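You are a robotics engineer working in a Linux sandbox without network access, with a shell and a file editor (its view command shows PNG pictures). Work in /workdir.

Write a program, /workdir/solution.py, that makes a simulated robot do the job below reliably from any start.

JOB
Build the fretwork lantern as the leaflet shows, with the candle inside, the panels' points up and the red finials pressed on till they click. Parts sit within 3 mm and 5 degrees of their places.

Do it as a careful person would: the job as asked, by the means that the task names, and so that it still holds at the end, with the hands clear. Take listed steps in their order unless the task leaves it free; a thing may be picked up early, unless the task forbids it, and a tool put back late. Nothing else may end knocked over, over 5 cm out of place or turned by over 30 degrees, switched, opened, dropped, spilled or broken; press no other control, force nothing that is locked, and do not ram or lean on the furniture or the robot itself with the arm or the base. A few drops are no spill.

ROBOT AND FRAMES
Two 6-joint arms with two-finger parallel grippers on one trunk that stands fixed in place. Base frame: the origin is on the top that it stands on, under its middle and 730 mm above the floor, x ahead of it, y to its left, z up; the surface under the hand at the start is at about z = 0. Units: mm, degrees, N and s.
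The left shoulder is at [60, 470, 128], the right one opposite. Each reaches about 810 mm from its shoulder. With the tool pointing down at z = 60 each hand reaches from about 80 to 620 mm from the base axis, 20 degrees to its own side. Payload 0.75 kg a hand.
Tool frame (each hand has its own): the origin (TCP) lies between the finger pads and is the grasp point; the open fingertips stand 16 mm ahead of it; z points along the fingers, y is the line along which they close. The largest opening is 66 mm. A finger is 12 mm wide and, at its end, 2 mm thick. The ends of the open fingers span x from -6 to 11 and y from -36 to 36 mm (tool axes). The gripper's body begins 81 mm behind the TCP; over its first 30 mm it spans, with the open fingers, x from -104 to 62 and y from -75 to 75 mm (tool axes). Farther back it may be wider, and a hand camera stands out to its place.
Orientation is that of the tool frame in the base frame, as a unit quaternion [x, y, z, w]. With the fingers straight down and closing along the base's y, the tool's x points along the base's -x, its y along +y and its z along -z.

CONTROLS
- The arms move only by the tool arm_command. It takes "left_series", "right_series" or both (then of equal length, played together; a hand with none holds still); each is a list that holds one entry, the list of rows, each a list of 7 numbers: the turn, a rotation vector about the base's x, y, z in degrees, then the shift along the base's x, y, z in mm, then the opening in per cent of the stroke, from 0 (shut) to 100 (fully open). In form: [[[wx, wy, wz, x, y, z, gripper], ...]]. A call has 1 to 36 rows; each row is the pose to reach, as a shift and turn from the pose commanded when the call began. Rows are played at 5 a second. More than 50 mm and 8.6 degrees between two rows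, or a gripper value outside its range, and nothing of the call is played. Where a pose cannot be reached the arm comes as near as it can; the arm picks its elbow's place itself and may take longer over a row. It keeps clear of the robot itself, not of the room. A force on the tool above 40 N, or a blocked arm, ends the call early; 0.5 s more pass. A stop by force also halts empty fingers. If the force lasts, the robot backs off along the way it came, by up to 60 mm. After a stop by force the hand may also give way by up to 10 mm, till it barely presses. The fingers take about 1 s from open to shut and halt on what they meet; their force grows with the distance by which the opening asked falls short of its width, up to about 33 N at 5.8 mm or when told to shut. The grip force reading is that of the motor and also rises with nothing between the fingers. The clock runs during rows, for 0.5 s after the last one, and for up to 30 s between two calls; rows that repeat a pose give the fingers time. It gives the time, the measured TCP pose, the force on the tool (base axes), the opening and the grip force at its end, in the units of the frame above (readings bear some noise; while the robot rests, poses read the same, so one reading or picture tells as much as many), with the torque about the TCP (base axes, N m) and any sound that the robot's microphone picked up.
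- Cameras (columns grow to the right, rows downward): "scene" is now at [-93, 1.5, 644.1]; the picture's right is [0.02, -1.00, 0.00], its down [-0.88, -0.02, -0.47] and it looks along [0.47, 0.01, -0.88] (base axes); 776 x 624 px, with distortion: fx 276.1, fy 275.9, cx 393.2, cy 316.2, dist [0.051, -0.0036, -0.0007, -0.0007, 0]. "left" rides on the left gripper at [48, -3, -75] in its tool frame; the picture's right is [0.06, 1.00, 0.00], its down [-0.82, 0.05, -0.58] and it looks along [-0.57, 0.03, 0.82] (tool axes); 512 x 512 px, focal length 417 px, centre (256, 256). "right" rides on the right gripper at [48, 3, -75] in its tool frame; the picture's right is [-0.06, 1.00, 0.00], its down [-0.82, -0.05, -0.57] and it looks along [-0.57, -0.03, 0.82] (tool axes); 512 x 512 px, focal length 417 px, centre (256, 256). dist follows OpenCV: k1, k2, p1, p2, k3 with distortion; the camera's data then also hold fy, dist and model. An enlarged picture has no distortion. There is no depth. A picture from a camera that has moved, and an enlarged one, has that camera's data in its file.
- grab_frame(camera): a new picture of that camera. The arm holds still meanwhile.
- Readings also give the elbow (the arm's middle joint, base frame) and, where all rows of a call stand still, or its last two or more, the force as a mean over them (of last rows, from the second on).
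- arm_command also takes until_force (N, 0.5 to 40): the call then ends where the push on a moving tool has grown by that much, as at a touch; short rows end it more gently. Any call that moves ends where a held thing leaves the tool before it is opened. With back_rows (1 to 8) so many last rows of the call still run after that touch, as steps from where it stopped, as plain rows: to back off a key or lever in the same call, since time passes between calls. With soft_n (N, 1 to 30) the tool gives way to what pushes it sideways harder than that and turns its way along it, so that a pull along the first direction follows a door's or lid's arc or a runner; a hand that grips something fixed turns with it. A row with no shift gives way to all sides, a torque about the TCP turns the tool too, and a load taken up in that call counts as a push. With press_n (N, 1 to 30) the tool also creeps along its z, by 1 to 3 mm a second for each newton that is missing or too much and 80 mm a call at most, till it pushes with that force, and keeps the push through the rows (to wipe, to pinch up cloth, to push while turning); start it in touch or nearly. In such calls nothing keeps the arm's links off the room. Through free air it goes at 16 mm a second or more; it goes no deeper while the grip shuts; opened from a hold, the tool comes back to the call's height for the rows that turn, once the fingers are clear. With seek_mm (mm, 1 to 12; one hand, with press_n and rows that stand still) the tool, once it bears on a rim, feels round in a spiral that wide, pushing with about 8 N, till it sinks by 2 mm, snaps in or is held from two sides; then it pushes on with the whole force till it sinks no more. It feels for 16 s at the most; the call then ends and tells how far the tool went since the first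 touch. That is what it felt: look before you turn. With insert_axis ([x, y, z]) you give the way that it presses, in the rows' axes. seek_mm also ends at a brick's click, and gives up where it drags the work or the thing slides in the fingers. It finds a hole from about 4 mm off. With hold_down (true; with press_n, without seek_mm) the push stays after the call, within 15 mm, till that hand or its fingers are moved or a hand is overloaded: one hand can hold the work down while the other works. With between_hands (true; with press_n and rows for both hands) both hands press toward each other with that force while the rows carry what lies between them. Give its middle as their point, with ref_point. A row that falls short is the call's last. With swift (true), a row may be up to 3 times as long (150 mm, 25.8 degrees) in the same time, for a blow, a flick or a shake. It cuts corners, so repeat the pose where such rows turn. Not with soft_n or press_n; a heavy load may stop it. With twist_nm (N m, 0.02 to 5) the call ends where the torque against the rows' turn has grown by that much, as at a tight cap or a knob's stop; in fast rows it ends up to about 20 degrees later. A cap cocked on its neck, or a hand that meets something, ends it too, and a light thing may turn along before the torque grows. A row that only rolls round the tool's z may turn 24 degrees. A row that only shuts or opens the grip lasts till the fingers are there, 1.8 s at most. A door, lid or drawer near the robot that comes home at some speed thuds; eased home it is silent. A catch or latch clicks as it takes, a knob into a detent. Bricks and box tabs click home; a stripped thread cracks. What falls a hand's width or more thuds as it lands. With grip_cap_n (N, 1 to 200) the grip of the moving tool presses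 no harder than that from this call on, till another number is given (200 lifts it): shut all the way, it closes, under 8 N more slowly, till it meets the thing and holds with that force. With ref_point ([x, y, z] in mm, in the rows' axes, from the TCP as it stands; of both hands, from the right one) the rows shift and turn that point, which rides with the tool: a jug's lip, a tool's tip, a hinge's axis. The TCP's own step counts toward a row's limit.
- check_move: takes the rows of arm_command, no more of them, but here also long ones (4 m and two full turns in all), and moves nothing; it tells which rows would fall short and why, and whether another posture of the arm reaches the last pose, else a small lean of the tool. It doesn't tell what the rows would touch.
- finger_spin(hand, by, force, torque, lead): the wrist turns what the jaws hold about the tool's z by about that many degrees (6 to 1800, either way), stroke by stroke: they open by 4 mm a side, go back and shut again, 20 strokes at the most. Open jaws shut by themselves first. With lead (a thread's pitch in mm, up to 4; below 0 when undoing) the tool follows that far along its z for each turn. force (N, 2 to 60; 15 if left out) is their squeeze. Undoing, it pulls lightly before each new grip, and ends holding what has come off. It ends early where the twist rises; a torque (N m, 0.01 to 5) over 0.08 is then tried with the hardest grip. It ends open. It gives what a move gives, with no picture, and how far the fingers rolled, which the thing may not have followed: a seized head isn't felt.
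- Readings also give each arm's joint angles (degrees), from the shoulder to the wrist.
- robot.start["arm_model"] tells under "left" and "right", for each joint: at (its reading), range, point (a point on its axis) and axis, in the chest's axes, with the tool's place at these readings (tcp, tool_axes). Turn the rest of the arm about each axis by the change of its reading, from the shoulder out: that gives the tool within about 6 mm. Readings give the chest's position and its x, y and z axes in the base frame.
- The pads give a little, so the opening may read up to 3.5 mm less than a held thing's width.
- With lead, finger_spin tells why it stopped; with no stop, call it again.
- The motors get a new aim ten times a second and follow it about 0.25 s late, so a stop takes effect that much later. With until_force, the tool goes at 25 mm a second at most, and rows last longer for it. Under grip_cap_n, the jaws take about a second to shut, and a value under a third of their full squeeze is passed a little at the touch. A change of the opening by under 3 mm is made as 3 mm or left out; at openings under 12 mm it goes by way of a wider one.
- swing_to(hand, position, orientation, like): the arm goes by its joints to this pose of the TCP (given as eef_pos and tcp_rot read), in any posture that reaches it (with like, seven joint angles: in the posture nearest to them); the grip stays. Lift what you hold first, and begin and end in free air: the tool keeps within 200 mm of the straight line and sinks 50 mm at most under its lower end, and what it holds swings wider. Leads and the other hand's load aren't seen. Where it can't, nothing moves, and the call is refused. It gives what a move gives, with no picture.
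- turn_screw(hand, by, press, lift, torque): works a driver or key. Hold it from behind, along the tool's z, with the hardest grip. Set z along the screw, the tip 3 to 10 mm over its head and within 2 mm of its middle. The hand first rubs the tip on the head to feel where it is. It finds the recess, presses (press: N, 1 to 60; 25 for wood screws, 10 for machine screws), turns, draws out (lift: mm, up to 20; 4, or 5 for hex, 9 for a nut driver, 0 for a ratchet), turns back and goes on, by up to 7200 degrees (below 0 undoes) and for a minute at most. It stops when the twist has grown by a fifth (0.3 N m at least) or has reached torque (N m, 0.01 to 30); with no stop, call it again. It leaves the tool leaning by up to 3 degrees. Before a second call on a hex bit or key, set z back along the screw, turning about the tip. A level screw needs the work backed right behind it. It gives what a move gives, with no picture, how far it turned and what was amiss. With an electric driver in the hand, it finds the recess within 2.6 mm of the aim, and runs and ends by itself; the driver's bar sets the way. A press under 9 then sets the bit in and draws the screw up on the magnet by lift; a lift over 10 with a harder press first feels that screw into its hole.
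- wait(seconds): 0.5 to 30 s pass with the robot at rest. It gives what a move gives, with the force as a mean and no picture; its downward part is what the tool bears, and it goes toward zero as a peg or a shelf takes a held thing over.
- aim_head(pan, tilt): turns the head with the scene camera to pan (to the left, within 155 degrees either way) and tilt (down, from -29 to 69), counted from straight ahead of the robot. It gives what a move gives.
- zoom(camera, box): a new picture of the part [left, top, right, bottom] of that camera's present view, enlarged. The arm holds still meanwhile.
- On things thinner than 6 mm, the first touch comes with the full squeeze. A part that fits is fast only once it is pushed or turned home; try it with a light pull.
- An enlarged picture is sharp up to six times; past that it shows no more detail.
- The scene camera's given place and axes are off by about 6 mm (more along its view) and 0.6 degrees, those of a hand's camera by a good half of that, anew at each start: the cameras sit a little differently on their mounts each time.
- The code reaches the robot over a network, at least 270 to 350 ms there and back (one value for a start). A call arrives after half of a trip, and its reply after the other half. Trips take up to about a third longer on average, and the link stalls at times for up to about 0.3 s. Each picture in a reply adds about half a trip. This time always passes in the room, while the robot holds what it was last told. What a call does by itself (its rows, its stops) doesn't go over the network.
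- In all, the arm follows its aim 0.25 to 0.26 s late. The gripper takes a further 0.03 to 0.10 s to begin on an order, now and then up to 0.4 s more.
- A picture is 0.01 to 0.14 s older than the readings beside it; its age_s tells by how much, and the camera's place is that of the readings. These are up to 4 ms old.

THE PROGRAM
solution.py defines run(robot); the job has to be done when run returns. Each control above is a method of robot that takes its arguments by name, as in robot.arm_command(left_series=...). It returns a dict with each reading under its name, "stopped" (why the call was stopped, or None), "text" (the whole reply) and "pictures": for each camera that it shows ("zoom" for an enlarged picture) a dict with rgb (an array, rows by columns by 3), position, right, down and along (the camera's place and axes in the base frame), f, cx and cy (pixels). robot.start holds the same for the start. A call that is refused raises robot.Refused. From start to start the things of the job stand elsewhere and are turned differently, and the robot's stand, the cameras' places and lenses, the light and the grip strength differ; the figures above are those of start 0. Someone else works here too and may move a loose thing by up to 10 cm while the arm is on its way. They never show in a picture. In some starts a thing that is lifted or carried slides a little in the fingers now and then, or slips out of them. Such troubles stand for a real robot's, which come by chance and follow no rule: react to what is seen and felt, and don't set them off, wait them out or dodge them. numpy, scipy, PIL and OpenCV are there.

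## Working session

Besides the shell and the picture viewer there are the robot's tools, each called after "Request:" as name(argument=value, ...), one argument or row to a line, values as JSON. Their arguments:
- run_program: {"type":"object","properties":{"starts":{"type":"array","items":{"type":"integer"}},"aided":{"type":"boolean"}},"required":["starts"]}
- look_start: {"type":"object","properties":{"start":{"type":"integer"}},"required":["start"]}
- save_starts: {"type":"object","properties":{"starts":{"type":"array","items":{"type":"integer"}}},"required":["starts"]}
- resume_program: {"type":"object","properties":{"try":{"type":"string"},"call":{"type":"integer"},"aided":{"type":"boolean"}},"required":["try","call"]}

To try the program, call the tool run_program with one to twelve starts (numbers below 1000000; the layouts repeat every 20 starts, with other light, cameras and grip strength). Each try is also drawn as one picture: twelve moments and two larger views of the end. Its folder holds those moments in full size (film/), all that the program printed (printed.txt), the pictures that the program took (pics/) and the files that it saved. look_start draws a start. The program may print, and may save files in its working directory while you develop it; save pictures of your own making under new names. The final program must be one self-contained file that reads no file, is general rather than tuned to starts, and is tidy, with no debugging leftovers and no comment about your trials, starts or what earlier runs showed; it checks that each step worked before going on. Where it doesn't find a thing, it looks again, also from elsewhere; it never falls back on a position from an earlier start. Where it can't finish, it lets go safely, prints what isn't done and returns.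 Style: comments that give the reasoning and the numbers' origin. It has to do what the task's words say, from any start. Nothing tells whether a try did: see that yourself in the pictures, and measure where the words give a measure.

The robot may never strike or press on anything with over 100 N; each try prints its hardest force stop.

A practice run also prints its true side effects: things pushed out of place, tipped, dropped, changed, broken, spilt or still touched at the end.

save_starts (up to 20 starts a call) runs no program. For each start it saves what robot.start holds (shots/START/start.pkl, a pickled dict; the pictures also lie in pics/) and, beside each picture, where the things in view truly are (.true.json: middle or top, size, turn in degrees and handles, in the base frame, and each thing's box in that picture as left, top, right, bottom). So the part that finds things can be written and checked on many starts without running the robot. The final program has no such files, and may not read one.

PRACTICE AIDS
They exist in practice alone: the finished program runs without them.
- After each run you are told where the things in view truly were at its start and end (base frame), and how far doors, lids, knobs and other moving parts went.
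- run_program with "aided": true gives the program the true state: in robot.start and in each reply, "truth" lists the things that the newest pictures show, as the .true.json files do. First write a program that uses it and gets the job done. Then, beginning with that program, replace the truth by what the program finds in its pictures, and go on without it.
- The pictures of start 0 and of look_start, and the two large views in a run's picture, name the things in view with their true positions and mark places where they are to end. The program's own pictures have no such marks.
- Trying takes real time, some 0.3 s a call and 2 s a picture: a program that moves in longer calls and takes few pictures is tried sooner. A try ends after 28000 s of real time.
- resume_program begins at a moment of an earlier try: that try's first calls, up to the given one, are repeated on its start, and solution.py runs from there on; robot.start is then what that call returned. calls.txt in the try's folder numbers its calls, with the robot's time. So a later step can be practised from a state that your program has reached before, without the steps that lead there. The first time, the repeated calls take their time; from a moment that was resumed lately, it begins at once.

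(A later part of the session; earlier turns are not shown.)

```bash
cd /workdir && sed -n 1,520p solution.py
```

```text
"""Builds the fretwork lantern in the leaflet's order: cup, candle, posts, panels, roof, finials, cowl.

The parts have about half a millimetre of play, and the arms are ten times less true than that. So:
- Every part is found by fitting the edges of its model to the pictures.
- The foot serves as the target with which both arms and the head's camera are calibrated.
- Each part is looked at before it is gripped, in the fingers, as it touches its place, and after it is let go of.
- A step that fails raises Trouble. The robot then looks where everything is, and tries the step again.
"""
import contextlib
import itertools

import cv2
import numpy as np
from scipy.sparse.csgraph import dijkstra
from scipy.spatial import ConvexHull
from scipy.spatial.transform import Rotation

# ----------------------------------------------------------------------------
# Geometry. Poses are 4x4 matrices; lengths are mm and angles degrees.
# ----------------------------------------------------------------------------
UP = np.array([0.0, 0.0, 1.0])
RANDOM = np.random.default_rng(0)


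def rot_x(a):
    c, s = np.cos(np.radians(a)), np.sin(np.radians(a))
    return np.array([[1.0, 0, 0], [0, c, -s], [0, s, c]])


def rot_y(a):
    c, s = np.cos(np.radians(a)), np.sin(np.radians(a))
    return np.array([[c, 0, s], [0, 1.0, 0], [-s, 0, c]])


def rot_z(a):
    c, s = np.cos(np.radians(a)), np.sin(np.radians(a))
    return np.array([[c, -s, 0], [s, c, 0], [0, 0, 1.0]])


def from_rotvec(v):
    return cv2.Rodrigues(np.radians(np.asarray(v, float)))[0]


def to_rotvec(R):
    return Rotation.from_matrix(R).as_rotvec(degrees=True)


def frame(p=(0, 0, 0), R=None):
    T = np.eye(4)
    T[:3, 3] = p
    if R is not None:
        T[:3, :3] = R
    return T


def inv(T):
    return frame(-T[:3, :3].T @ T[:3, 3], T[:3, :3].T)


def apply(T, points):
    return np.asarray(points, float) @ T[:3, :3].T + T[:3, 3]


def shifted(T, d):
    T = np.array(T)
    T[..., :3, 3] += d
    return T


def nudged(T, d):
    """T shifted by d[:3] and turned about its own origin by the rotation vector d[3:]."""
    return frame(T[:3, 3] + d[:3], from_rotvec(d[3:]) @ T[:3, :3])


def difference(A, B):
    """The d for which nudged(B, d) is A."""
    return np.r_[A[:3, 3] - B[:3, 3], to_rotvec(A[:3, :3] @ B[:3, :3].T)]


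def spread_about(pivot, T, sigma):
    """The covariance of the pose T, if it may shift along and turn about the axes of pivot by sigma."""
    J = np.eye(6)
    J[:3, 3:] = np.radians(np.cross(np.eye(3), T[:3, 3] - pivot[:3, 3])).T
    root = J @ np.kron(np.eye(2), pivot[:3, :3]) * sigma
    return root @ root.T


def norm(v):
    return float(np.linalg.norm(v))


def lengths(v):
    return np.linalg.norm(v, axis=-1)


def unit(v):
    return np.asarray(v, float) / np.maximum(np.linalg.norm(v, axis=-1, keepdims=True), 1e-9)


def wrap(a, period=360.0):
    return (a + period / 2) % period - period / 2


def yaw_of(T):
    return float(np.degrees(np.arctan2(T[1, 0] - T[0, 1], T[0, 0] + T[1, 1])))


def tilt_of(T):
    return float(np.degrees(np.arccos(np.clip(T[2, 2], -1, 1))))


def upright(T):
    """T with its tilt taken out."""
    return frame(T[:3, 3], rot_z(yaw_of(T)))


def apart(A, B):
    """How far two poses are from each other over the table."""
    return norm(A[:2, 3] - B[:2, 3])


def pointing(yaw, lean=0.0, roll=0.0):
    """Tool axes with the fingers down and the hand's camera looking towards the bearing yaw;
    with lean the fingers point ahead along that bearing."""
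    return rot_z(yaw) @ rot_y(-lean) @ rot_x(roll) @ np.diag([-1.0, 1.0, -1.0])


# ----------------------------------------------------------------------------
# Shapes: the edges that a camera can see of a part, and the solids that hide things.
# ----------------------------------------------------------------------------
class Solid:
    """A convex body, given by its corners."""

    def __init__(self, corners):
        self.corners = np.asarray(corners, float)
        hull = ConvexHull(self.corners)
        self.planes = hull.equations[np.unique(hull.equations.round(4), axis=0, return_index=True)[1]]
        self.triangles = self.corners[hull.simplices]

    def surface(self, step):
        """Points all over the body's faces, about step apart, and its corners."""
        points = []
        for a, b, c in self.triangles:
            n = int(np.ceil(1.5 * lengths([a - b, b - c, c - a]).max() / step))
            points += [a + (i * (b - a) + j * (c - a)) / n for i in range(n + 1) for j in range(n + 1 - i)]
        points = np.array(points)
        return np.vstack([self.corners, points[np.unique(np.round(points / step), axis=0, return_index=True)[1]]])

    def hides(self, eye, points, margin):
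        """Which points lie behind the body, grown by margin, as seen from eye."""
        start = self.planes[:, :3] @ eye + self.planes[:, 3] - margin
        slope = (points - eye) @ self.planes[:, :3].T
        slope[np.abs(slope) < 1e-9] = 1e-9
        t = -start / slope
        enter = np.where(slope < 0, t, 0).max(axis=1)
        leave = np.where(slope > 0, t, 1).min(axis=1)
        return (enter < leave) & (enter < 1)

    def distance(self, points):
        """A lower bound on each point's distance from the body; below zero inside."""
        return (points @ self.planes[:, :3].T + self.planes[:, 3]).max(axis=1)


def box(x, y, z):
    return Solid(list(itertools.product(x, y, z)))


def ring(radius, z, centre=(0, 0), n=12):
    a = np.arange(n) * 2 * np.pi / n
    return np.c_[centre[0] + radius * np.cos(a), centre[1] + radius * np.sin(a), np.full(n, float(z))]


class Shape:
    """Points along a part's edges, each with the edge's direction and its kind.

    An edge has the material on its left, seen from outside the part. Kind RIM says that the
    other side is a hole, which is the darker side; kind EDGE says nothing about the sides.
    """
    EDGE, RIM = 0, 1

    def __init__(self):
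        self.samples = np.zeros((0, 8))     # point, direction, kind, weight
        self.turned = []                    # round bodies, whose edges depend on the point of view
        self.solids = []                    # (solid, pose)

    def _add(self, points, directions, kind, weight):
        extra = np.tile([kind, weight], (len(points), 1))
        self.samples = np.vstack([self.samples, np.c_[points, directions, extra]])

    def line(self, a, b, step=3.0, kind=EDGE, weight=1.0):
        a, b = np.array(a, float), np.array(b, float)
        n = max(1, round(norm(b - a) / step))
        t = (np.arange(n)[:, None] + 1.0) / (n + 1.0)
        self._add(a + t * (b - a), np.tile(unit(b - a), (n, 1)), kind, weight)

    def outline(self, corners, z, **how):
        for a, b in zip(corners, corners[1:] + corners[:1]):
            self.line((*a, z), (*b, z), **how)

    def circle(self, radius, z, centre=(0, 0), step=3.0, kind=EDGE, weight=1.0):
        points = ring(radius, z, centre, max(8, round(2 * np.pi * radius / step)))
        along = unit(np.cross(UP, points - (*centre, z)))
        self._add(points, -along if kind == self.RIM else along, kind, weight)

    def lathe(self, profile, creases=(), step=2.0, faint=()):
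        """A convex body of revolution about z through the (radius, z) pairs of profile, from the bottom up.
        It shows its outline, and an edge all round at the pairs whose numbers are in creases.
        Its outline counts for little at the heights in faint."""
        self.turned.append((np.array(profile, float), creases, step, faint, np.eye(4)))
        self.add_solid(Solid(np.vstack([ring(r, z, n=16) for r, z in profile])))

    def add_solid(self, solid):
        self.solids.append((solid, np.eye(4)))

    def joined(self, other, T):
        """This shape together with another one at the pose T in it."""
        both = Shape()
        moved = other.samples.copy()
        moved[:, :3] = apply(T, moved[:, :3])
        moved[:, 3:6] = moved[:, 3:6] @ T[:3, :3].T
        both.samples = np.vstack([self.samples, moved])
        both.turned = self.turned + [(*rest, T @ P) for *rest, P in other.turned]
        both.solids = self.solids + [(s, T @ P) for s, P in other.solids]
        return both

    def placed(self, T):
        return [(s, T @ P) for s, P in self.solids]

    def seen_from(self, eye):
        """The samples, with the outlines that the round surfaces show from eye (in the part's frame)."""
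        rows = [self.samples]
        for profile, creases, step, faint, P in self.turned:
            points, directions = outline_of(profile, creases, step, apply(inv(P), eye))
            weights = np.where(np.isin(points[:, 2], faint), 0.2, 1.0)
            rows.append(np.c_[apply(P, points), directions @ P[:3, :3].T, np.full(len(points), self.EDGE), weights])
        return np.vstack(rows)


def outline_of(profile, creases, step, eye):
    """Points and directions along the edges that a body of revolution shows from eye."""
    normals = np.vstack([[0, -1], unit(np.diff(profile, axis=0))[:, ::-1] * (1, -1), [0, 1]])
    bearing, far = np.arctan2(eye[1], eye[0]), max(np.hypot(eye[0], eye[1]), 1e-6)
    points, directions = [], []
    for k, (r, z) in enumerate(profile):
        # A circle of the profile is an outline where one face beside it turns to the eye and the other away.
        circle = ring(r, z, n=max(8, round(2 * np.pi * r / step)))
        out = unit(circle * (1, 1, 0))
        below, above = (n_r * (out @ eye - r) + n_z * (eye[2] - z) > 0 for n_r, n_z in normals[k:k + 2])
        shown = (below | above) if k in creases else (below != above)
        points.append(circle[shown])
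        directions.append(np.cross(UP, out[shown]))
        # So are the two lines of the cone above it where its normal is square to the line of sight.
        n_r, n_z = normals[k + 1]
        c = (n_r * r + n_z * (z - eye[2])) / (n_r * far) if abs(n_r) > 1e-6 else 2.0
        if abs(c) < 0.98:
            n = max(1, round(norm(profile[k + 1] - profile[k]) / step))
            t = (np.arange(n)[:, None] + 0.5) / n
            for a in (bearing - np.arccos(c), bearing + np.arccos(c)):
                low, high = (np.array([p * np.cos(a), p * np.sin(a), h]) for p, h in profile[k:k + 2])
                points.append(low + t * (high - low))
                directions.append(np.tile(unit(high - low), (n, 1)))
    return np.vstack(points), np.vstack(directions)


def hidden(eye, points, solids, margin):
    out = np.zeros(len(points), bool)
    for solid, T in solids:
        back = inv(T)
        out |= solid.hides(apply(back, eye), apply(back, points), margin)
    return out


def square(half, centre=(0, 0)):
    return [(centre[0] + half * i, centre[1] + half * j) for i, j in ((1, 1), (-1, 1), (-1, -1), (1, -1))]


# ----------------------------------------------------------------------------
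# The kit's parts, measured in close-up pictures. Each part's origin is the middle of the
# face that it stands on; a post's is the middle of its shoulder, above the tenon.
# ----------------------------------------------------------------------------
PITCH = 46.0            # from the lantern's axis to a post's, along each side
FOOT_TOP = 22.0
RECESS_RADIUS, RECESS_DEPTH = 23.45, 4.8
TENON, POST_BODY, PIN = 16.0, 105.0, 21.0
PANEL_HALF, PANEL_HEIGHT = 40.5, 104.0
ROOF_THICK, ROOF_HOLE = 10.0, 26.9
FINIAL_HEIGHT = 24.0
CORNERS = square(PITCH)


def make_foot():
    s = Shape()
    s.outline(square(63.55), FOOT_TOP - 0.45, step=6, weight=0.5)
    s.outline(square(63.7), 0.45, step=8, weight=0.3)
    for corner in CORNERS:
        s.outline(square(6.05, corner)[::-1], FOOT_TOP, step=2, kind=Shape.RIM)
    s.circle(RECESS_RADIUS, FOOT_TOP, step=4, weight=0.7)
    s.add_solid(box((-63.5, 63.5), (-63.5, 63.5), (0.5, FOOT_TOP - 0.5)))
    return s


def make_post():
    """The grooves, 5 mm wide and deep, are in the faces towards -x and -y."""
    s = Shape()
    h, w, floor = 9.88, 2.5, -5.0       # the rounded corners show 0.1 mm inside the 20 mm square
    section = [(h, h), (-h, h), (-h, w), (floor, w), (floor, -w), (-h, -w), (-h, -h),
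               (-w, -h), (-w, floor), (w, floor), (w, -h), (h, -h)]
    for z in (0.2, POST_BODY - 0.2):
        s.outline(section, z, step=1.5)
    for x, y in section:
        if max(abs(x), abs(y)) == h:
            s.line((x, y, 0), (x, y, POST_BODY), step=5)
    s.outline(square(6), -TENON, step=2)
    for x, y in square(6):
        s.line((x, y, -TENON), (x, y, 0))
    s.lathe([(3.5, POST_BODY - 1), (3.5, POST_BODY + PIN - 2), (2.0, POST_BODY + PIN)], creases=[2], step=1.5)
    for x, y in (((floor, h), (floor, h)), ((-h, h), (w, h)), ((w, h), (-h, h)), ((-h, -w), (-h, -w))):
        s.add_solid(box(x, y, (0.2, POST_BODY - 0.2)))
    s.add_solid(box((-6, 6), (-6, 6), (-TENON, 0.2)))
    return s


def make_panel():
    s = Shape()
    rim = [(PANEL_HALF * i, 2 * j) for i, j in square(1)]
    for z in (0, PANEL_HEIGHT):
        for a, b in zip(rim, rim[1:] + rim[:1]):        # seen from above, only the short edges tell where it ends
            s.line((*a, z), (*b, z), step=3 if a[1] == b[1] else 0.5)
    for x, y in rim:
        s.line((x, y, 0), (x, y, PANEL_HEIGHT), step=4)
    s.add_solid(box((-PANEL_HALF, PANEL_HALF), (-2, 2), (0, PANEL_HEIGHT)))
    return s


def make_roof():
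    s = Shape()
    s.outline(square(61.9), ROOF_THICK - 0.45, step=6, weight=0.5)
    s.outline(square(61.9), 0.45, step=8, weight=0.3)
    for corner in CORNERS:
        s.circle(4.0, ROOF_THICK, corner, step=1.5, kind=Shape.RIM)
    s.circle(ROOF_HOLE, ROOF_THICK, step=4)
    s.add_solid(box((-61.85, 61.85), (-61.85, 61.85), (0.5, ROOF_THICK - 0.5)))
    return s


def make_cup():
    s = Shape()
    s.lathe([(22.0, 0), (22.85, 1), (22.85, 14)], creases=[0, 2])
    s.circle(20.8, 14, step=2)
    return s


def make_candle():
    s = Shape()
    s.lathe([(17.4, 0), (18.85, 2), (18.85, 34.2), (16.5, 38)], creases=[0, 3])
    return s


def make_finial():
    """Its glossy underside mirrors what it stands on."""
    s = Shape()
    s.lathe([(8.7, 0), (8.7, 3), (10.5, 4.7), (11, 6.8), (11, 16.3), (9.6, 20.8), (5.3, FINIAL_HEIGHT)],
            creases=[0], step=1.0, faint=(4.7, 6.8))
    return s


def make_cowl():
    s = Shape()
    s.lathe([(24.7, 0), (25.8, 2), (25.8, 7)], creases=[0], step=3)
    s.lathe([(30.95, 7), (30.95, 9), (24.3, 15.7), (16.9, 19.3), (7.5, 22)], creases=[1], step=3)
    s.lathe([(7.5, 20), (7.5, 36), (4, 39)], creases=[1, 2], step=1.5)
    return s


class Rest:
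    """A way for a part to stand or lie: its pose, the yaws worth trying, how far off its height and its tilt may be,
    and the piece of rack round it, if any."""

    def __init__(self, R, z, yaws, height=0.8, tilt=1.0, rack=None):
        self.pose, self.yaws, self.rack = frame([0, 0, z], R), list(yaws), rack
        turn = 0.5 * (self.yaws[1] - self.yaws[0]) if len(self.yaws) > 1 else 0.1
        self.sigma = [4.0, 4.0, height, tilt, tilt, turn]


class Kind:
    """What is known of one sort of part.

    tone is its colour against the table's: the logarithms of red to green, of blue to green, and of red.
    core are points spread through its body. rests begin with the one that the kit is laid out in.
    turns are the turns about its axis that leave it the same.
    holds are the ways to take it, and it is width wide between the fingers; waist is the height at which
    it can be pinched from any side.
    seats are its places in the foot's frame. Its tips come to them first, entry before it is home,
    and the fingers let go of it proud above them.
    """

    def __init__(self, name, shape, tone, core, rests, turns, holds, width, seats, entry,
                 tips=((0, 0, 0),), proud=0.0, waist=None):
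        self.name, self.shape, self.tone, self.core = name, shape, np.float32(tone), np.array(core)
        self.rests, self.turns, self.holds, self.width, self.waist = rests, list(turns), holds, width, waist
        self.seats, self.entry, self.tips, self.proud = seats, entry, np.array(tips, float), proud
        self.count, self.round = len(seats), len(self.turns) > 4
        self.opening = width + 14.0         # the fingers pass 7 mm from it on either side
        self.cloud = np.vstack([solid.surface(7.0) for solid, _ in shape.solids])
        self.radius = lengths(self.cloud[:, :2]).max()
        self.standing = next((rest for rest in rests if np.allclose(rest.pose, frame())), None)
        # A part that has fallen may also lean on something.
        if self.round:
            self.leanings = [Rest(T[:3, :3], T[2, 3] + 2, range(0, 360, 45), 4.0, 12.0)
                             for T in map(self.tipped, range(30, 180, 30))]
        else:
            self.leanings = [Rest(rest.pose[:3, :3], rest.pose[2, 3] + 8, rest.yaws, 8.0, 8.0)
                             for rest in rests if not rest.rack]

    def tipped(self, tilt):
        """The part's pose on the table, tipped over by so many degrees."""
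        return frame(-(self.cloud @ rot_y(tilt)[2]).min() * UP, rot_y(tilt))

    def rights_itself(self, tilt):
        """Whether the part falls back on its base when it is let go of at this tilt, with 3 mm to spare."""
        points, middle = self.cloud @ rot_y(tilt).T, rot_y(tilt) @ self.core.mean(axis=0)
        return tilt == 0 or points[points[:, 2].argmin(), 0] > middle[0] + 3


FLAT, ON_SIDE, ON_HEAD = np.eye(3), rot_y(90), rot_y(180)
QUARTERS, TWELFTHS, ALL_ROUND = range(0, 360, 90), range(0, 360, 30), range(0, 360, 15)
LEANS = (0, 10, -10, 20, -20, 30, -30, 38, -38, 45, -45, 51, 56)    # beyond these the hand meets the table
EAVES = FOOT_TOP + POST_BODY
PLATE = np.vstack([ring(34, 0, n=8), [(*c, 0) for c in square(55) + [(56, 0), (0, 56), (-56, 0), (0, -56)]]])


def four(*place):
    return [frame(R=rot_z(a)) @ frame(place) for a in QUARTERS]


def reaching(point, bearings=(0,), leans=LEANS, price=0.0):
    """Holds in which the fingertips reach to a point of the part, with the hand's camera at these bearings.
    They reach as far down as they can, since a part may slide in the fingers."""
    return [(point, bearing, lean, price + (lean / 22) ** 2) for lean in leans for bearing in bearings]


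# The foot and the roof are wider than the fingers open, so they are pinched between their edge and their hole.
FOOT = Kind("foot", make_foot(), (0.46, -0.28, 0.3), PLATE + 20 * UP,
            rests=[Rest(FLAT, 0, range(0, 90, 10), height=2.5)], turns=QUARTERS,
            holds=reaching((0, (64 + RECESS_RADIUS) / 2, FOOT_TOP - 4.0), (0, 180), LEANS[:7] + (15, -15)),
            width=64 - RECESS_RADIUS, seats=[frame()], entry=0.0)
CUP = Kind("cup", make_cup(), (0.42, -0.76, 0.1), np.vstack([ring(17, 7, n=8), ring(7, 4, n=4)]),
           rests=[Rest(FLAT, 0, [0]), Rest(ON_SIDE, 23, TWELFTHS), Rest(ON_HEAD, 14, [0])], turns=ALL_ROUND,
           holds=reaching((0, 0, 6.0)), width=46.0, waist=7.0,
           seats=[frame([0, 0, FOOT_TOP - RECESS_DEPTH])], entry=RECESS_DEPTH, proud=1.5)
CANDLE = Kind("candle", make_candle(), (0.58, -0.6, 0.6), np.vstack([ring(13, z, n=6) for z in (6, 32)]),
              rests=[Rest(FLAT, 0, [0]), Rest(ON_SIDE, 19, TWELFTHS)],
              turns=ALL_ROUND, holds=reaching((0, 0, 17.0)), width=38.0, waist=19.0,
              seats=[frame([0, 0, FOOT_TOP - RECESS_DEPTH + 3])], entry=11.0)
POST = Kind("post", make_post(), (0.23, -0.17, 0.38),
            [(x, y, z) for z in (5, 35, 70, 100) for x, y in square(6.5)] + [(0, 0, 115)],
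            rests=[Rest(FLAT, 20, TWELFTHS, rack=box((-27, 27), (-27, 27), (-20, -0.5)))]
            + [Rest(ON_SIDE @ rot_z(a), 10, range(0, 360, 15)) for a in QUARTERS]
            + [Rest(FLAT, TENON, TWELFTHS)],
            turns=[0], holds=reaching((0, 0, 76.0), QUARTERS), width=20.0, waist=70.0,
            seats=four(PITCH, PITCH, FOOT_TOP), entry=TENON, tips=[(0, 0, -TENON)])
# A panel stands in its rack with the point of its fretwork up. Its holds are those that fit between two posts.
PANEL = Kind("panel", make_panel(), (0.4, -0.29, -0.4), [(x, 0, z) for x in (-35, 0, 35) for z in (25, 50, 75, 99)],
             rests=[Rest(FLAT, 4, range(0, 180, 12), 1.5, 2.0, rack=box((-51, 51), (-28, 28), (-4, 16))),
                    Rest(rot_x(90), 2, range(0, 360, 12))], turns=(0, 180),
             holds=reaching((-15, 0, 72.0), leans=(0, -10, -20)) + reaching((-15, 0, 60.0), leans=[-10], price=0.1)
             + reaching((-15, 0, 82.0), leans=(-20, -30, -38), price=0.5)
             + reaching((-4, 0, 72.0), leans=[10], price=0.5),
             width=4.0, seats=four(0, PITCH, FOOT_TOP), entry=POST_BODY, tips=[(-PANEL_HALF, 0, 0), (PANEL_HALF, 0, 0)])
ROOF = Kind("roof", make_roof(), (0.46, -0.28, 0.3), PLATE + 8 * UP,
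            rests=[Rest(FLAT, 12, range(0, 90, 10), 3.0, 2.0, rack=box((-50, 50), (-50, 50), (-12, -7))),
                   Rest(FLAT, 0, range(0, 90, 10), 4.0, 4.0)], turns=QUARTERS,
            holds=[hold for z, price in ((-3.0, 0), (1.5, 2))
                   for hold in reaching((0, (62 + ROOF_HOLE) / 2, z), (0, 180), LEANS[:7], price)],
            width=62 - ROOF_HOLE, seats=[frame([0, 0, EAVES])], entry=PIN, tips=[(*c, 0) for c in CORNERS])
FINIAL = Kind("finial", make_finial(), (1.2, 0.17, 0.35), np.vstack([ring(6, z, n=4) for z in (6, 17)]),
              rests=[Rest(FLAT, 0, [0]), Rest(ON_SIDE, 11, TWELFTHS), Rest(ON_HEAD, 24, [0])], turns=ALL_ROUND,
              holds=reaching((0, 0, 2.5)), width=22.0, waist=11.0,
              seats=four(PITCH, PITCH, EAVES + ROOF_THICK), entry=PIN - ROOF_THICK, proud=1.8)
COWL = Kind("cowl", make_cowl(), (0.35, -0.62, 0.1), np.vstack([ring(24, 10, n=8), ring(13, 17, n=4), [(0, 0, 30)]]),
            rests=[Rest(FLAT, 0, [0]), Rest(rot_y(131), 29.5, TWELFTHS, 1.5, 3.0)],      # upset, on knob and rim
            turns=ALL_ROUND, holds=reaching((0, 0, 22.0)), width=15.0, waist=32.0,
            seats=[frame([0, 0, EAVES + ROOF_THICK - 7])], entry=7.0)
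KIT = (FOOT, CUP, CANDLE, POST, PANEL, ROOF, FINIAL, COWL)      # in the leaflet's order

# ----------------------------------------------------------------------------
# Pictures, and fitting a shape's edges to them.
# ----------------------------------------------------------------------------
class View:
    """A picture without distortion, and the pose of its camera (x right, y down, z along)."""

    def __init__(self, picture):
        self.rgb = picture["rgb"]
        self.smooth = cv2.GaussianBlur(self.rgb.astype(np.float32), (0, 0), 0.7)
        axes = np.c_[picture["right"], picture["down"], picture["along"]]
        self.pose = frame(picture["position"], Rotation.from_matrix(axes).as_matrix())
        self.f = picture["f"]
        # The given centre counts from the picture's corner, array indices from the first pixel's middle.
        self.centre = np.array([picture["cx"], picture["cy"]]) - 0.5
        self.size = np.array(self.rgb.shape[1::-1])
        self.tool = frame()     # the pose of the hand that the camera rides on
        self.screens = []       # the parts of the robot that are in the picture
        self.slack = None       # the covariance of the camera's place, where that is in doubt

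    def correct(self, C):
        """Moves the camera, and the robot with it."""
        self.pose, self.tool = C @ self.pose, C @ self.tool
        self.screens = [(solid, C @ T) for solid, T in self.screens]

    @property
    def eye(self):
        return self.pose[:3, 3]

    def project(self, points):
        c = apply(inv(self.pose), points)
        return self.centre + self.f * c[..., :2] / np.maximum(c[..., 2:], 1e-3)

    def ray(self, pixel):
        xy = (np.asarray(pixel, float) - self.centre) / self.f
        return np.concatenate([xy, np.ones_like(xy[..., :1])], axis=-1) @ self.pose[:3, :3].T
```

```bash
cd /workdir && sed -n 520,1010p solution.py
```

```text
        return np.concatenate([xy, np.ones_like(xy[..., :1])], axis=-1) @ self.pose[:3, :3].T

    def on_level(self, pixel, z):
        d = self.ray(pixel)
        return self.eye + d * (z - self.eye[2]) / np.minimum(d[..., 2:], -1e-3)

    def shows(self, points, border=3):
        uv = self.project(points)
        return ((uv > border) & (uv < self.size - 1 - border)).all(axis=-1)

    def colours(self, uv):
        uv = np.asarray(uv, np.float32)
        grid = uv.reshape(uv.shape[0], -1, 2)
        out = cv2.remap(self.smooth, grid[..., 0], grid[..., 1], cv2.INTER_LINEAR, borderMode=cv2.BORDER_REPLICATE)
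        return out.reshape(*uv.shape[:-1], 3)


def enlarged(robot, camera, view, point, times):
    """A new picture of what a camera with this view has round a point, enlarged so many times."""
    half = view.size / times / 2
    middle = np.clip(view.project(point), half, view.size - half)
    return View(robot.zoom(camera=camera, box=np.r_[middle - half, middle + half].tolist())["pictures"]["zoom"])


def warmth(rgb):
    """Every part of the kit is redder than it is blue; the table, the leaflet and the robot are not."""
    return (rgb[..., 0] - rgb[..., 2]) / (rgb[..., 0] + rgb[..., 2] + 12.0)


class Matches:
    """For each visible edge sample of a shape: the likeliest picture edges along its normal."""
    PEAKS = 4

    def __init__(self, view, shape, T, others, spread):
        rows = shape.seen_from(apply(inv(T), view.eye))
        points = apply(T, rows[:, :3])
        along = view.project(points + 0.01 * rows[:, 3:6] @ T[:3, :3].T) - view.project(points)
        depth = (points - view.eye) @ view.pose[:3, 2]
        keep = view.shows(points) & (depth > 10)
        keep &= np.linalg.norm(along, axis=1) * depth / (0.01 * view.f) > 0.08     # not seen end-on
        keep[keep] = ~(hidden(view.eye, points[keep], shape.placed(T), -0.12)
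                       | hidden(view.eye, points[keep], others, 0.4)
                       | hidden(view.eye, points[keep], view.screens, 0.0))
        self.rows, self.points, depth = rows[keep], points[keep], depth[keep]
        self.count = len(self.rows)
        if not self.count:
            return
        along = unit(along[keep])
        self.normal = np.c_[-along[:, 1], along[:, 0]]      # to the edge's right, away from the material
        self.uv = view.project(self.points)
        self.scale = view.f / depth                         # pixels per mm
        slant = ((self.uv - view.centre) / view.f * self.normal).sum(axis=1)
        pull = np.c_[self.normal, -slant] @ view.pose[:3, :3].T * self.scale[:, None]
        self.jacobian = np.c_[pull, np.radians(np.cross(self.points - T[:3, 3], pull))]
        self.doubt = np.sqrt(((self.jacobian @ spread) ** 2).sum(axis=1))
        self._find_peaks(view, along, int(np.clip(2.5 * np.percentile(self.doubt, 90) + 4, 5, 90)))

    def _find_peaks(self, view, along, reach):
        steps = np.arange(-reach - 2, reach + 3, dtype=float)
        line = self.uv[:, None] + steps[None, :, None] * self.normal[:, None]
        profile = sum(view.colours(line + k * along[:, None]) for k in (-1.5, 0, 1.5)) / 3
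        change = (profile[:, 2:] - profile[:, :-2]) / 2
        steep = np.linalg.norm(change, axis=2)
        before, here, after = steep[:, :-2], steep[:, 1:-1], steep[:, 2:]
        inner, outer = profile[:, :-4], profile[:, 4:]
        # Contrast is taken relative to the brightness; 4 % a pixel is about what wood grain gives.
        contrast = here / (np.linalg.norm(profile[:, 2:-2], axis=2) + 40)
        strength = contrast ** 2 / (contrast ** 2 + 0.035 ** 2)
        strength *= (here > before) & (here >= after)
        glare = inner.min(axis=2) > 230         # from straight above, the brass cup mirrors the lamp
        strength *= (np.maximum(warmth(inner), warmth(outer)) > 0.07) | glare
        strength *= (self.rows[:, 6, None] != Shape.RIM) | (outer.sum(axis=2) < inner.sum(axis=2))
        inside = ((line[:, 2:-2] > 1) & (line[:, 2:-2] < view.size - 2)).all(axis=2)
        strength *= inside
        offset = steps[2:-2] + 0.5 * (before - after) / np.minimum(before - 2 * here + after, -1e-6) * (strength > 0)
        near = np.exp(-0.5 * (offset / (2 * self.doubt[:, None] + 3)) ** 2)
        best = np.argsort(-strength * near, axis=1)[:, :self.PEAKS]
        self.offset = np.take_along_axis(offset, best, axis=1)
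        self.strength = np.take_along_axis(strength, best, axis=1)


class Fit:
    """A fitted pose, its covariance, and the share of the visible edges that were found in the picture."""

    def __init__(self, pose, covariance, support, count):
        self.pose, self.covariance, self.support, self.count = pose, covariance, support, count

    @property
    def sigma(self):
        return np.sqrt(np.diag(self.covariance))

    @property
    def merit(self):
        """For choosing among fits: edges found count for it, and edges missed count double against it."""
        return self.count * (3 * self.support - 2)


def fit_pose(views, shape, guess, sigma, others=(), tries=1500):
    """The pose near guess at which the shape's edges lie on the pictures' edges.

    sigma says how far off the guess may be: six standard deviations (shift, turn) or a covariance.
    Many poses drawn from that spread are scored first, since a part's edges run close beside
    one another and a plain descent would settle on the wrong one.
    """
    prior = np.diag(np.square(sigma, dtype=float)) if np.ndim(sigma) == 1 else np.array(sigma)
    stiffness, root = np.linalg.inv(prior), np.linalg.cholesky(prior)
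    rng = np.random.default_rng(0)
    T, result = guess, Fit(guess, prior, 0.0, 0)
    for share, draws in ((1.0, tries), (0.35, tries // 3), (0.08, 0), (0.02, 0)):
        found = [m for m in (Matches(v, shape, T, others, share * root) for v in views) if m.count]
        if sum(m.count for m in found) < 6:
            return Fit(guess, prior, 0.0, 0)
        J, offset, strength, doubt, scale, rows = (
            np.concatenate([getattr(m, k) for m in found])
            for k in ("jacobian", "offset", "strength", "doubt", "scale", "rows"))
        weight = rows[:, 7]
        sharp = np.hypot(0.55, 0.1 * scale)         # pixels: blur, and 0.1 mm for the model
        moved = difference(T, guess)

        def agreement(d, width):
            miss = offset - (d @ J.T)[..., None]
            return strength * np.exp(-0.5 * (miss / width[:, None]) ** 2)

        def score(d, width):
            far = np.einsum("...i,ij,...j", d + moved, stiffness, d + moved)
            return agreement(d, width).max(axis=-1) @ weight - 0.004 * weight.sum() * far

        def descend(d, widths):
            for width in widths:
                agree = agreement(d, width)
                total = agree.sum(axis=1)
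                target = (agree * offset).sum(axis=1) / (total + 1e-9)
                # Neighbouring samples share their errors, so about three count as one.
                w = weight * total / (total + 0.3) / width ** 2 / 3
                H = J.T @ (J * w[:, None]) + stiffness
                d = np.linalg.solve(H, J.T @ (w * target) - stiffness @ moved)
            return d, H

        starts = np.zeros((1, 6))
        if draws:
            drawn = (rng.standard_normal((draws, 6)) @ (share * root).T).astype(np.float32)
            marks = np.concatenate([score(part, np.hypot(sharp, 0.25 * doubt))
                                    for part in np.array_split(drawn, 1 + draws // 200)])
            starts = np.vstack([starts, drawn[np.argsort(-marks)[:10]]])
        widths = [np.hypot(sharp, k * doubt) for k in (0.25, 0.25, 0.15, 0.1, 0.05, 0, 0, 0)]
        d, H = max((descend(d, widths) for d in starts), key=lambda r: score(r[0], sharp))
        T = nudged(T, d)
        hits = (np.abs(offset - (J @ d)[:, None]) < 2 * sharp[:, None]) & (strength > 0.25)
        result = Fit(T, np.linalg.inv(H), float(hits.any(axis=1) @ weight / weight.sum()), len(weight))
    return result


# ----------------------------------------------------------------------------
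# An arm. Its joints read up to five degrees off and stick within a dead band, so every move
# is worked out in joint angles, corrected for both, and only then turned into rows.
# ----------------------------------------------------------------------------
class Trouble(Exception):
    """A step that didn't work out, in words."""


class Deadlock(Trouble):
    """A trouble that further tries would only make worse."""


def wedge(*levels):
    """A body through the cross-sections (z, x from, x to, y from, y to)."""
    return Solid([(x, y, z) for z, x0, x1, y0, y1 in levels for x in (x0, x1) for y in (y0, y1)])


# The hand in its tool frame, measured in pictures from the other hand's camera. A finger's y counts from its face.
FINGER = [wedge((16.3, -2, 9.3, -0.3, 2.6), (-37, -23, 19.5, 2.5, 27)),
          wedge((-37, -23, 19.5, 2.5, 27), (-52, -29, 29, 3.5, 29), (-80, -20, 20, 4.5, 29))]
HAND_BODY = [box((-20, 20), (-76, 76), (-99, -74)),         # the rail
             box((-39, 20), (-28, 28), (-116, -84)),        # its motor
             wedge((-72, 52, 53, -9, 9), (-85, 20, 62, -9, 9), (-95, 20, 50, -9, 9)),       # the camera
             box((-120, -36), (-24, 24), (-144, -92)),      # a bracket on the other side
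             box((-39, 30), (-36, 36), (-228, -116))]       # the wrist
PAD = np.array([3.5, 0.0, 12.0])        # where the fingers press on what they hold
TIP = np.array([3.5, 0.0, 16.3])        # the middle of the shut fingers' end


def fingers(tool, opening):
    return [(piece, tool @ np.diag([1.0, side, 1, 1]) @ frame([0, opening / 2, 0]))
            for side in (1, -1) for piece in FINGER]


class Arm:
    # Link lengths and the upper arm's crank (mm, degrees), fitted to the readings.
    UPPER, CRANK, FORE, HAND = 305.85, 11.21, 300.0, 199.7
    # Joint ranges with a margin. The waist is refused beyond -55 and 76 degrees ("would meet the
    # robot's body"), and the wrist is kept bent, away from the posture where two of its axes line up.
    LOW = np.array([-50.0, -95.0, 24.0, -150.0, 12.0, -170.0])
    HIGH = np.array([75.0, 68.0, 165.0, 150.0, 123.0, 170.0])
    STIFFNESS = np.array([1.0, 3.3, 2.3, 0.3, 0.65, 0.2])       # N m a degree, from the readings under load
    STROKE = 66.0

    def __init__(self, robot, name):
        self.robot, self.name = robot, name
        self.side = 1 if name == "right" else -1
        self.shoulder = np.array([60.0, -470.0 * self.side, 128.1])
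        self.errors = np.zeros(15)      # of the joints' zeros, the camera's mount and the base's place
        self._read(robot.start)
        self.lens = View(robot.start["pictures"][name])
        self.mount = inv(self.forward(self.q)) @ self.lens.pose
        self.aim = self.q.copy()        # the joint angles last commanded
        self.aim_known = False
        self.asked = self.STROKE        # the opening last commanded
        self.snapped = False            # whether a snap has been heard
        self.load, self.hold = None, None       # the thing in the fingers, and its pose in the tool frame
        # A joint comes to rest at its aim, plus its droop, less its dead band in the way that it went.
        # Both are learnt on the move, from these typical values on.
        self.droop = np.array([0.0, 0.7, 0.6, 0.0, 0.0, 0.0])
        self.band = np.array([0.33, 0.62, 0.5, 0.16, 0.13, 0.33])
        self.doubt = np.array([np.diag([b, 0.25 * b]) ** 2 for b in self.band])

    # -- kinematics --
    def links(self, q):
        """The elbow, the wrist and the tool's pose for true joint angles."""
        R = rot_z(self.side * q[0])
        elbow = self.shoulder + R @ rot_y(q[1] + self.CRANK)[:, 2] * self.UPPER
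        R = R @ rot_y(q[1] + q[2])
        wrist = elbow + R[:, 2] * self.FORE
        R = R @ rot_z(self.side * q[3]) @ rot_y(q[4]) @ rot_z(self.side * q[5])
        return elbow, wrist, frame(wrist + R[:, 2] * self.HAND, R)

    def forward(self, q):
        return self.links(q)[2]

    def backward(self, T):
        """The true joint angles for a tool pose, or for many; not numbers where the arm is too short."""
        x, y, z = np.moveaxis(T[..., :3, 3] - self.HAND * T[..., :3, 2] - self.shoulder, -1, 0)
        bearing, slope, far = np.arctan2(y, x), np.arctan2(np.hypot(x, y), z), np.sqrt(x * x + y * y + z * z)
        with np.errstate(invalid="ignore"):
            upper = slope - np.arccos((self.UPPER ** 2 + far ** 2 - self.FORE ** 2) / (2 * self.UPPER * far))
            fore = slope + np.arccos((self.FORE ** 2 + far ** 2 - self.UPPER ** 2) / (2 * self.FORE * far))
        x, y, z = np.moveaxis(T[..., :3, :3], (-2, -1), (0, 1))         # the tool's axes, turned into the forearm's
        x, y = np.cos(bearing) * x + np.sin(bearing) * y, np.cos(bearing) * y - np.sin(bearing) * x
        x, z = np.cos(fore) * x - np.sin(fore) * z, np.sin(fore) * x + np.cos(fore) * z
        q = [self.side * bearing, upper, fore - upper, self.side * np.arctan2(y[2], x[2]),
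             np.arccos(np.clip(z[2], -1, 1)), self.side * np.arctan2(z[1], -z[0])]
        return np.degrees(np.stack(q, axis=-1)) + (0, -self.CRANK, self.CRANK, 0, 0, 0)

    def tool_at(self, q):
        """The tool's true pose at these readings."""
        return shifted(self.forward(q + self.errors[:6]), self.errors[12:])

    def camera_at(self, q, errors=None):
        errors = self.errors if errors is None else errors
        return shifted(self.forward(q + errors[:6]), errors[12:]) @ nudged(self.mount, errors[6:12])

    def readings(self, T):
        """The readings at which the tool truly is at T."""
        return self.backward(shifted(T, -self.errors[12:])) - self.errors[:6]

    def allows(self, q, margin):
        return ((q > self.LOW + margin) & (q < self.HIGH - margin)).all(axis=-1)

    def joints_for(self, T, margin=0.0):
        q = self.readings(T)
        return q if self.allows(q, margin) else None

    @property
    def tool(self):
        return self.tool_at(self.q)

    @property
    def carried(self):
        """The pose of the thing in the fingers."""
        return self.tool @ self.hold

    @property
    def pressure(self):
        """How hard the tool bears down on something, in N."""
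        return self.reply[self.name + "_wrist_force"][2]

    @property
    def by_mast(self):
        """Whether the tool is where the robot keeps it from rising, for the sake of its own body, as check_move tells.
        The way back along the fingers stays open."""
        return norm(self.tool[:2, 3]) < 110 and self.tool[2, 3] < 80

    def solids(self, q=None):
        """The hand and the forearm, as they are or at other readings."""
        q = self.q if q is None else q
        (elbow, wrist, _), tool = self.links(q + self.errors[:6]), self.tool_at(q)
        forearm = Solid([end + corner for end in (elbow, wrist) for corner in itertools.product((-40, 40), repeat=3)])
        return [(forearm, frame())] + [(piece, tool) for piece in HAND_BODY] + fingers(tool, self.opening)

    def load_solids(self):
        return self.load.kind.shape.placed(self.carried) if self.load else []

    def view_at(self, q):
        """What the camera has in its picture at these readings."""
        self.lens.pose = self.camera_at(q)
        return self.lens

    def viewpoints(self, points, near, far):
        """Random postures from which the camera has one of the points in its picture, above the fingers."""
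        poses = []
        for point in RANDOM.choice(points, 1200):
            R = pointing(RANDOM.uniform(-180, 180), RANDOM.uniform(-25, 45), RANDOM.uniform(-25, 25))
            sight = unit([RANDOM.uniform(-0.15, 0.15), -0.3, 1.0]) * RANDOM.uniform(near, far)
            poses.append(frame(point - R @ apply(self.mount, sight), R))
        q = self.readings(np.array(poses))
        return q[self.allows(q, 3.0)]

    # -- readings --
    def _read(self, reply):
        """The joints' readings are rounded to 0.1 degrees, which is a millimetre at the tool,
        so the three large joints are taken from the tool's position."""
        self.reply = reply
        q = np.delete(np.array(reply[self.name + "_joint angles"], float), 2)
        here = self.forward(q)[:3, 3]
        J = np.array([self.forward(q + 0.1 * step)[:3, 3] - here for step in np.eye(6)[:3]]).T / 0.1
        q[:3] += np.linalg.solve(J.T @ J + np.eye(3), J.T @ (reply[self.name + "_eef_pos"] - here))
        self.q = q
        self.opening = reply[self.name + "_opening"]

    def look(self, point=None):
        """A picture from the hand's camera; given a point far off, an enlarged one of the 140 mm round it."""
        if point is None:
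            view = View(self.robot.grab_frame(camera=self.name)["pictures"][self.name])
        else:
            whole = self.view_at(self.q)
            times = whole.size[0] / whole.f * norm(point - whole.eye) / 280
            view = enlarged(self.robot, self.name, whole, point, max(times, 1.2))
        view.q = self.q = self.backward(view.pose @ inv(self.mount))
        view.pose = self.camera_at(view.q)
        view.tool = self.tool_at(view.q)
        view.screens = fingers(view.tool, self.opening)
        return view

    # -- moves --
    def play(self, aims):
        """Commands these joint angles, one row each."""
        for first in range(0, len(aims), 36):
            part, start = np.array(aims[first:first + 36]), self.forward(self.aim)
            share = min(100 * self.asked / self.STROKE, 100.0)
            rows = [np.r_[np.roll(difference(self.forward(a), start), 3), share].tolist() for a in part]
            try:
                self._read(self.robot.arm_command(**{self.name + "_series": [rows]}))
            except self.robot.Refused as refusal:
                self.lose_aim()
                raise Trouble(f"the {self.name} arm refused a move: {refusal}") from None
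            self.aim = part[-1].copy()
            self.snapped |= "heard:" in self.reply["text"] and "snap" in self.reply["text"]
            if self.reply["stopped"] or "out of reach" in self.reply["text"]:
                self.lose_aim()
                raise Trouble(f"the {self.name} arm was stopped: {self.reply['stopped'] or 'out of reach'}")

    def lose_aim(self):
        """After a stop, the command lies somewhere near the arm."""
        self.aim, self.aim_known = self.q - self.droop, False

    def fix_aim(self):
        """Rows count from a command that can't be read; swing_to, in free air, sets it to a known pose."""
        if not self.aim_known:
            aim = np.clip(self.q - self.droop, self.LOW, self.HIGH)
            T = self.forward(aim)
            try:
                self._read(self.robot.swing_to(hand=self.name, position=T[:3, 3].tolist(),
                                               orientation=Rotation.from_matrix(T[:3, :3]).as_quat().tolist(),
                                               like=np.insert(aim, 2, 0).tolist()))
                self.aim, self.aim_known = aim, not self.reply["stopped"]
            except self.robot.Refused:
                pass

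    def follow(self, path, free=True):
        """Takes the joints through the readings in path, each aim a dead band ahead of its joint.
        After some rows of rest the aims drop back to the middle of the bands, where the joints don't creep.
        A free move touches nothing, so its end tells of droop and bands."""
        before, path = self.q, np.array(path)
        busy = np.abs(path - before).max(axis=0) > 0.1 * self.band
        way, aims = np.zeros(6), []
        for q, step in zip(path, np.diff(np.vstack([before, path]), axis=0)):
            way = np.where(busy & (np.abs(step) > 1e-4), np.sign(step), way)
            aims.append(q - self.droop + way * self.band)
        self.play(aims + aims[-1:] * 3 + [path[-1] - self.droop])
        if free:
            travel = min(np.abs(path[-1] - before).max() / 20, 1.0)
            for j in np.flatnonzero(way):       # a Kalman step for each joint that was sent somewhere
                P = self.doubt[j] + np.diag([0.03 + 0.6 * travel, 0.01 + 0.06 * travel]) ** 2 * self.band[j] ** 2
                H = np.array([1.0, -way[j]])
                gain = P @ H / (H @ P @ H + 0.03 ** 2 + (0.12 * self.band[j]) ** 2)
                change = gain * (self.q[j] - path[-1, j])
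                self.droop[j] += change[0]
                self.band[j] = np.clip(self.band[j] + change[1], 0.06, 1.2)
                self.doubt[j] = P - np.outer(gain, H @ P)

    def between(self, a, b, pace):
        """Joint angles from a to b, easing in and out, with at most pace mm a row."""
        poses = [self.forward(a + (b - a) * t) for t in np.linspace(0, 1, 9)]
        steps = np.array([difference(B, A) for A, B in zip(poses, poses[1:])])
        need = 8 * max(np.linalg.norm(steps[:, :3], axis=1).max() / pace,
                       np.linalg.norm(steps[:, 3:], axis=1).max() / 6.5)
        speed = np.r_[0.4, np.ones(max(int(np.ceil(need - 1)), 0)), 0.45, 0.15]
        return a + (b - a) * (np.cumsum(speed) / speed.sum())[:, None]

    def slide(self, T, pace, free=True):
        """Moves the tool along the straight line to T, at pace mm a row."""
        start = self.tool
        d = difference(T, start)
        n = int(max(1, np.ceil(norm(d[:3]) / pace), np.ceil(norm(d[3:]) / 5)))
        path = self.readings(np.array([nudged(start, d * k / n) for k in range(1, n + 1)]))
        if not self.allows(path, -1.5).all():
            raise Trouble(f"the {self.name} arm can't reach that far")
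        self.follow(path, free)

    def settle(self, T, point, within, tries):
        """Brings the tool to T in small steps, till the given point of it (tool frame) is that near."""
        for _ in range(tries):
            if norm(apply(self.tool, point) - apply(T, point)) < within and norm(difference(self.tool, T)[3:]) < 0.6:
                return
            if self.pressure > 20:
                raise Trouble(f"the {self.name} hand has met something")
            self.slide(T, pace=5.0)

    def bear(self, q, point, force):
        """Presses straight down with a point of the tool that touches something at the readings q.
        Each joint is aimed beyond by what it gives under that force; a plain aim below would make the tool skid."""
        heights = [apply(self.forward(q + 0.01 * step), point)[2] for step in np.vstack([np.zeros(6), np.eye(6)])]
        levers = np.degrees((np.array(heights[1:]) - heights[0]) / 0.01) / 1000       # m
        self.follow(np.linspace(self.aim + self.droop, q - force * levers / self.STIFFNESS, 5)[1:], free=False)

    def draw_back(self, far):
        """Draws the tool back along its fingers, or as nearly so as the joints allow."""
        T = self.tool
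        for way in (-T[:3, 2], unit(UP - T[:3, 2]), UP):
            if self.joints_for(shifted(T, far * way)) is not None:
                return self.slide(shifted(T, far * way), pace=8, free=False)

    def relax(self):
        """Takes the command back to where the arm is, so that it no longer presses."""
        self.play([self.q - self.droop] * 2)

    def grip(self, opening):
        self.asked = opening
        self.relax()


# ----------------------------------------------------------------------------
# Calibration. Pictures of the foot from many postures give the errors of each arm's joint
# zeros, camera mount and base; those alone explain the true poses to about 0.2 mm.
# ----------------------------------------------------------------------------
class Calibration:
    # Spread of the errors: joint zeros (degrees), the mount (mm, degrees) and the base (mm).
    ARM_SIGMA = np.array([1.2, 1.2, 1.2, 3.0, 3.0, 3.0, 3.0, 3.0, 3.0, 0.35, 0.35, 0.35, 4.0, 4.0, 0.7])
    # What the model leaves unexplained in one picture (mm, degrees).
    REST = np.diag([0.18, 0.18, 0.18, 0.06, 0.06, 0.06]) ** 2
    SIGHT = np.diag([0.15, 0.15, 0.3, 0.2, 0.2, 0.08]) ** 2     # and what a fit of the foot typically leaves open

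    def __init__(self, arms):
        self.arms = list(arms)
        self.sigma = np.tile(self.ARM_SIGMA, len(self.arms))
        self.state = np.zeros(len(self.sigma))      # the arms' errors, then six for each place of the foot
        self.covariance = np.diag(self.sigma ** 2)
        self.places = []
        self.sights = []

    def new_place(self, guess, shift, turn):
        """The foot lies flat on the table, somewhere near guess."""
        sigma = [shift, shift, 0.3, 0.05, 0.05, turn]
        self.places.append(guess)
        self.sigma, self.state = np.r_[self.sigma, sigma], np.r_[self.state, np.zeros(6)]
        grown = np.diag(self.sigma ** 2)
        grown[:-6, :-6] = self.covariance
        self.covariance = grown

    @property
    def foot(self):
        return nudged(self.places[-1], self.state[-6:])

    def _columns(self, arm, place):
        return np.r_[15 * self.arms.index(arm) + np.arange(15), 15 * len(self.arms) + 6 * place + np.arange(6)]

    def _miss(self, arm, q, seen, place):
        """How far a sight of the foot (its pose in the camera's frame) is from the foot, and the Jacobian."""
        columns = self._columns(arm, place)

        def miss(x):
            return difference(arm.camera_at(q, x[:15]) @ seen, nudged(self.places[place], x[15:]))

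        here = miss(self.state[columns])
        J = np.zeros((6, len(self.state)))
        J[:, columns] = np.array([miss(self.state[columns] + 0.01 * step) - here for step in np.eye(21)]).T / 0.01
        return here, J

    def jacobian(self, arm, q):
        return self._miss(arm, q, inv(arm.camera_at(q)) @ self.foot, len(self.places) - 1)[1]

    def observe(self, arm, view, others):
```

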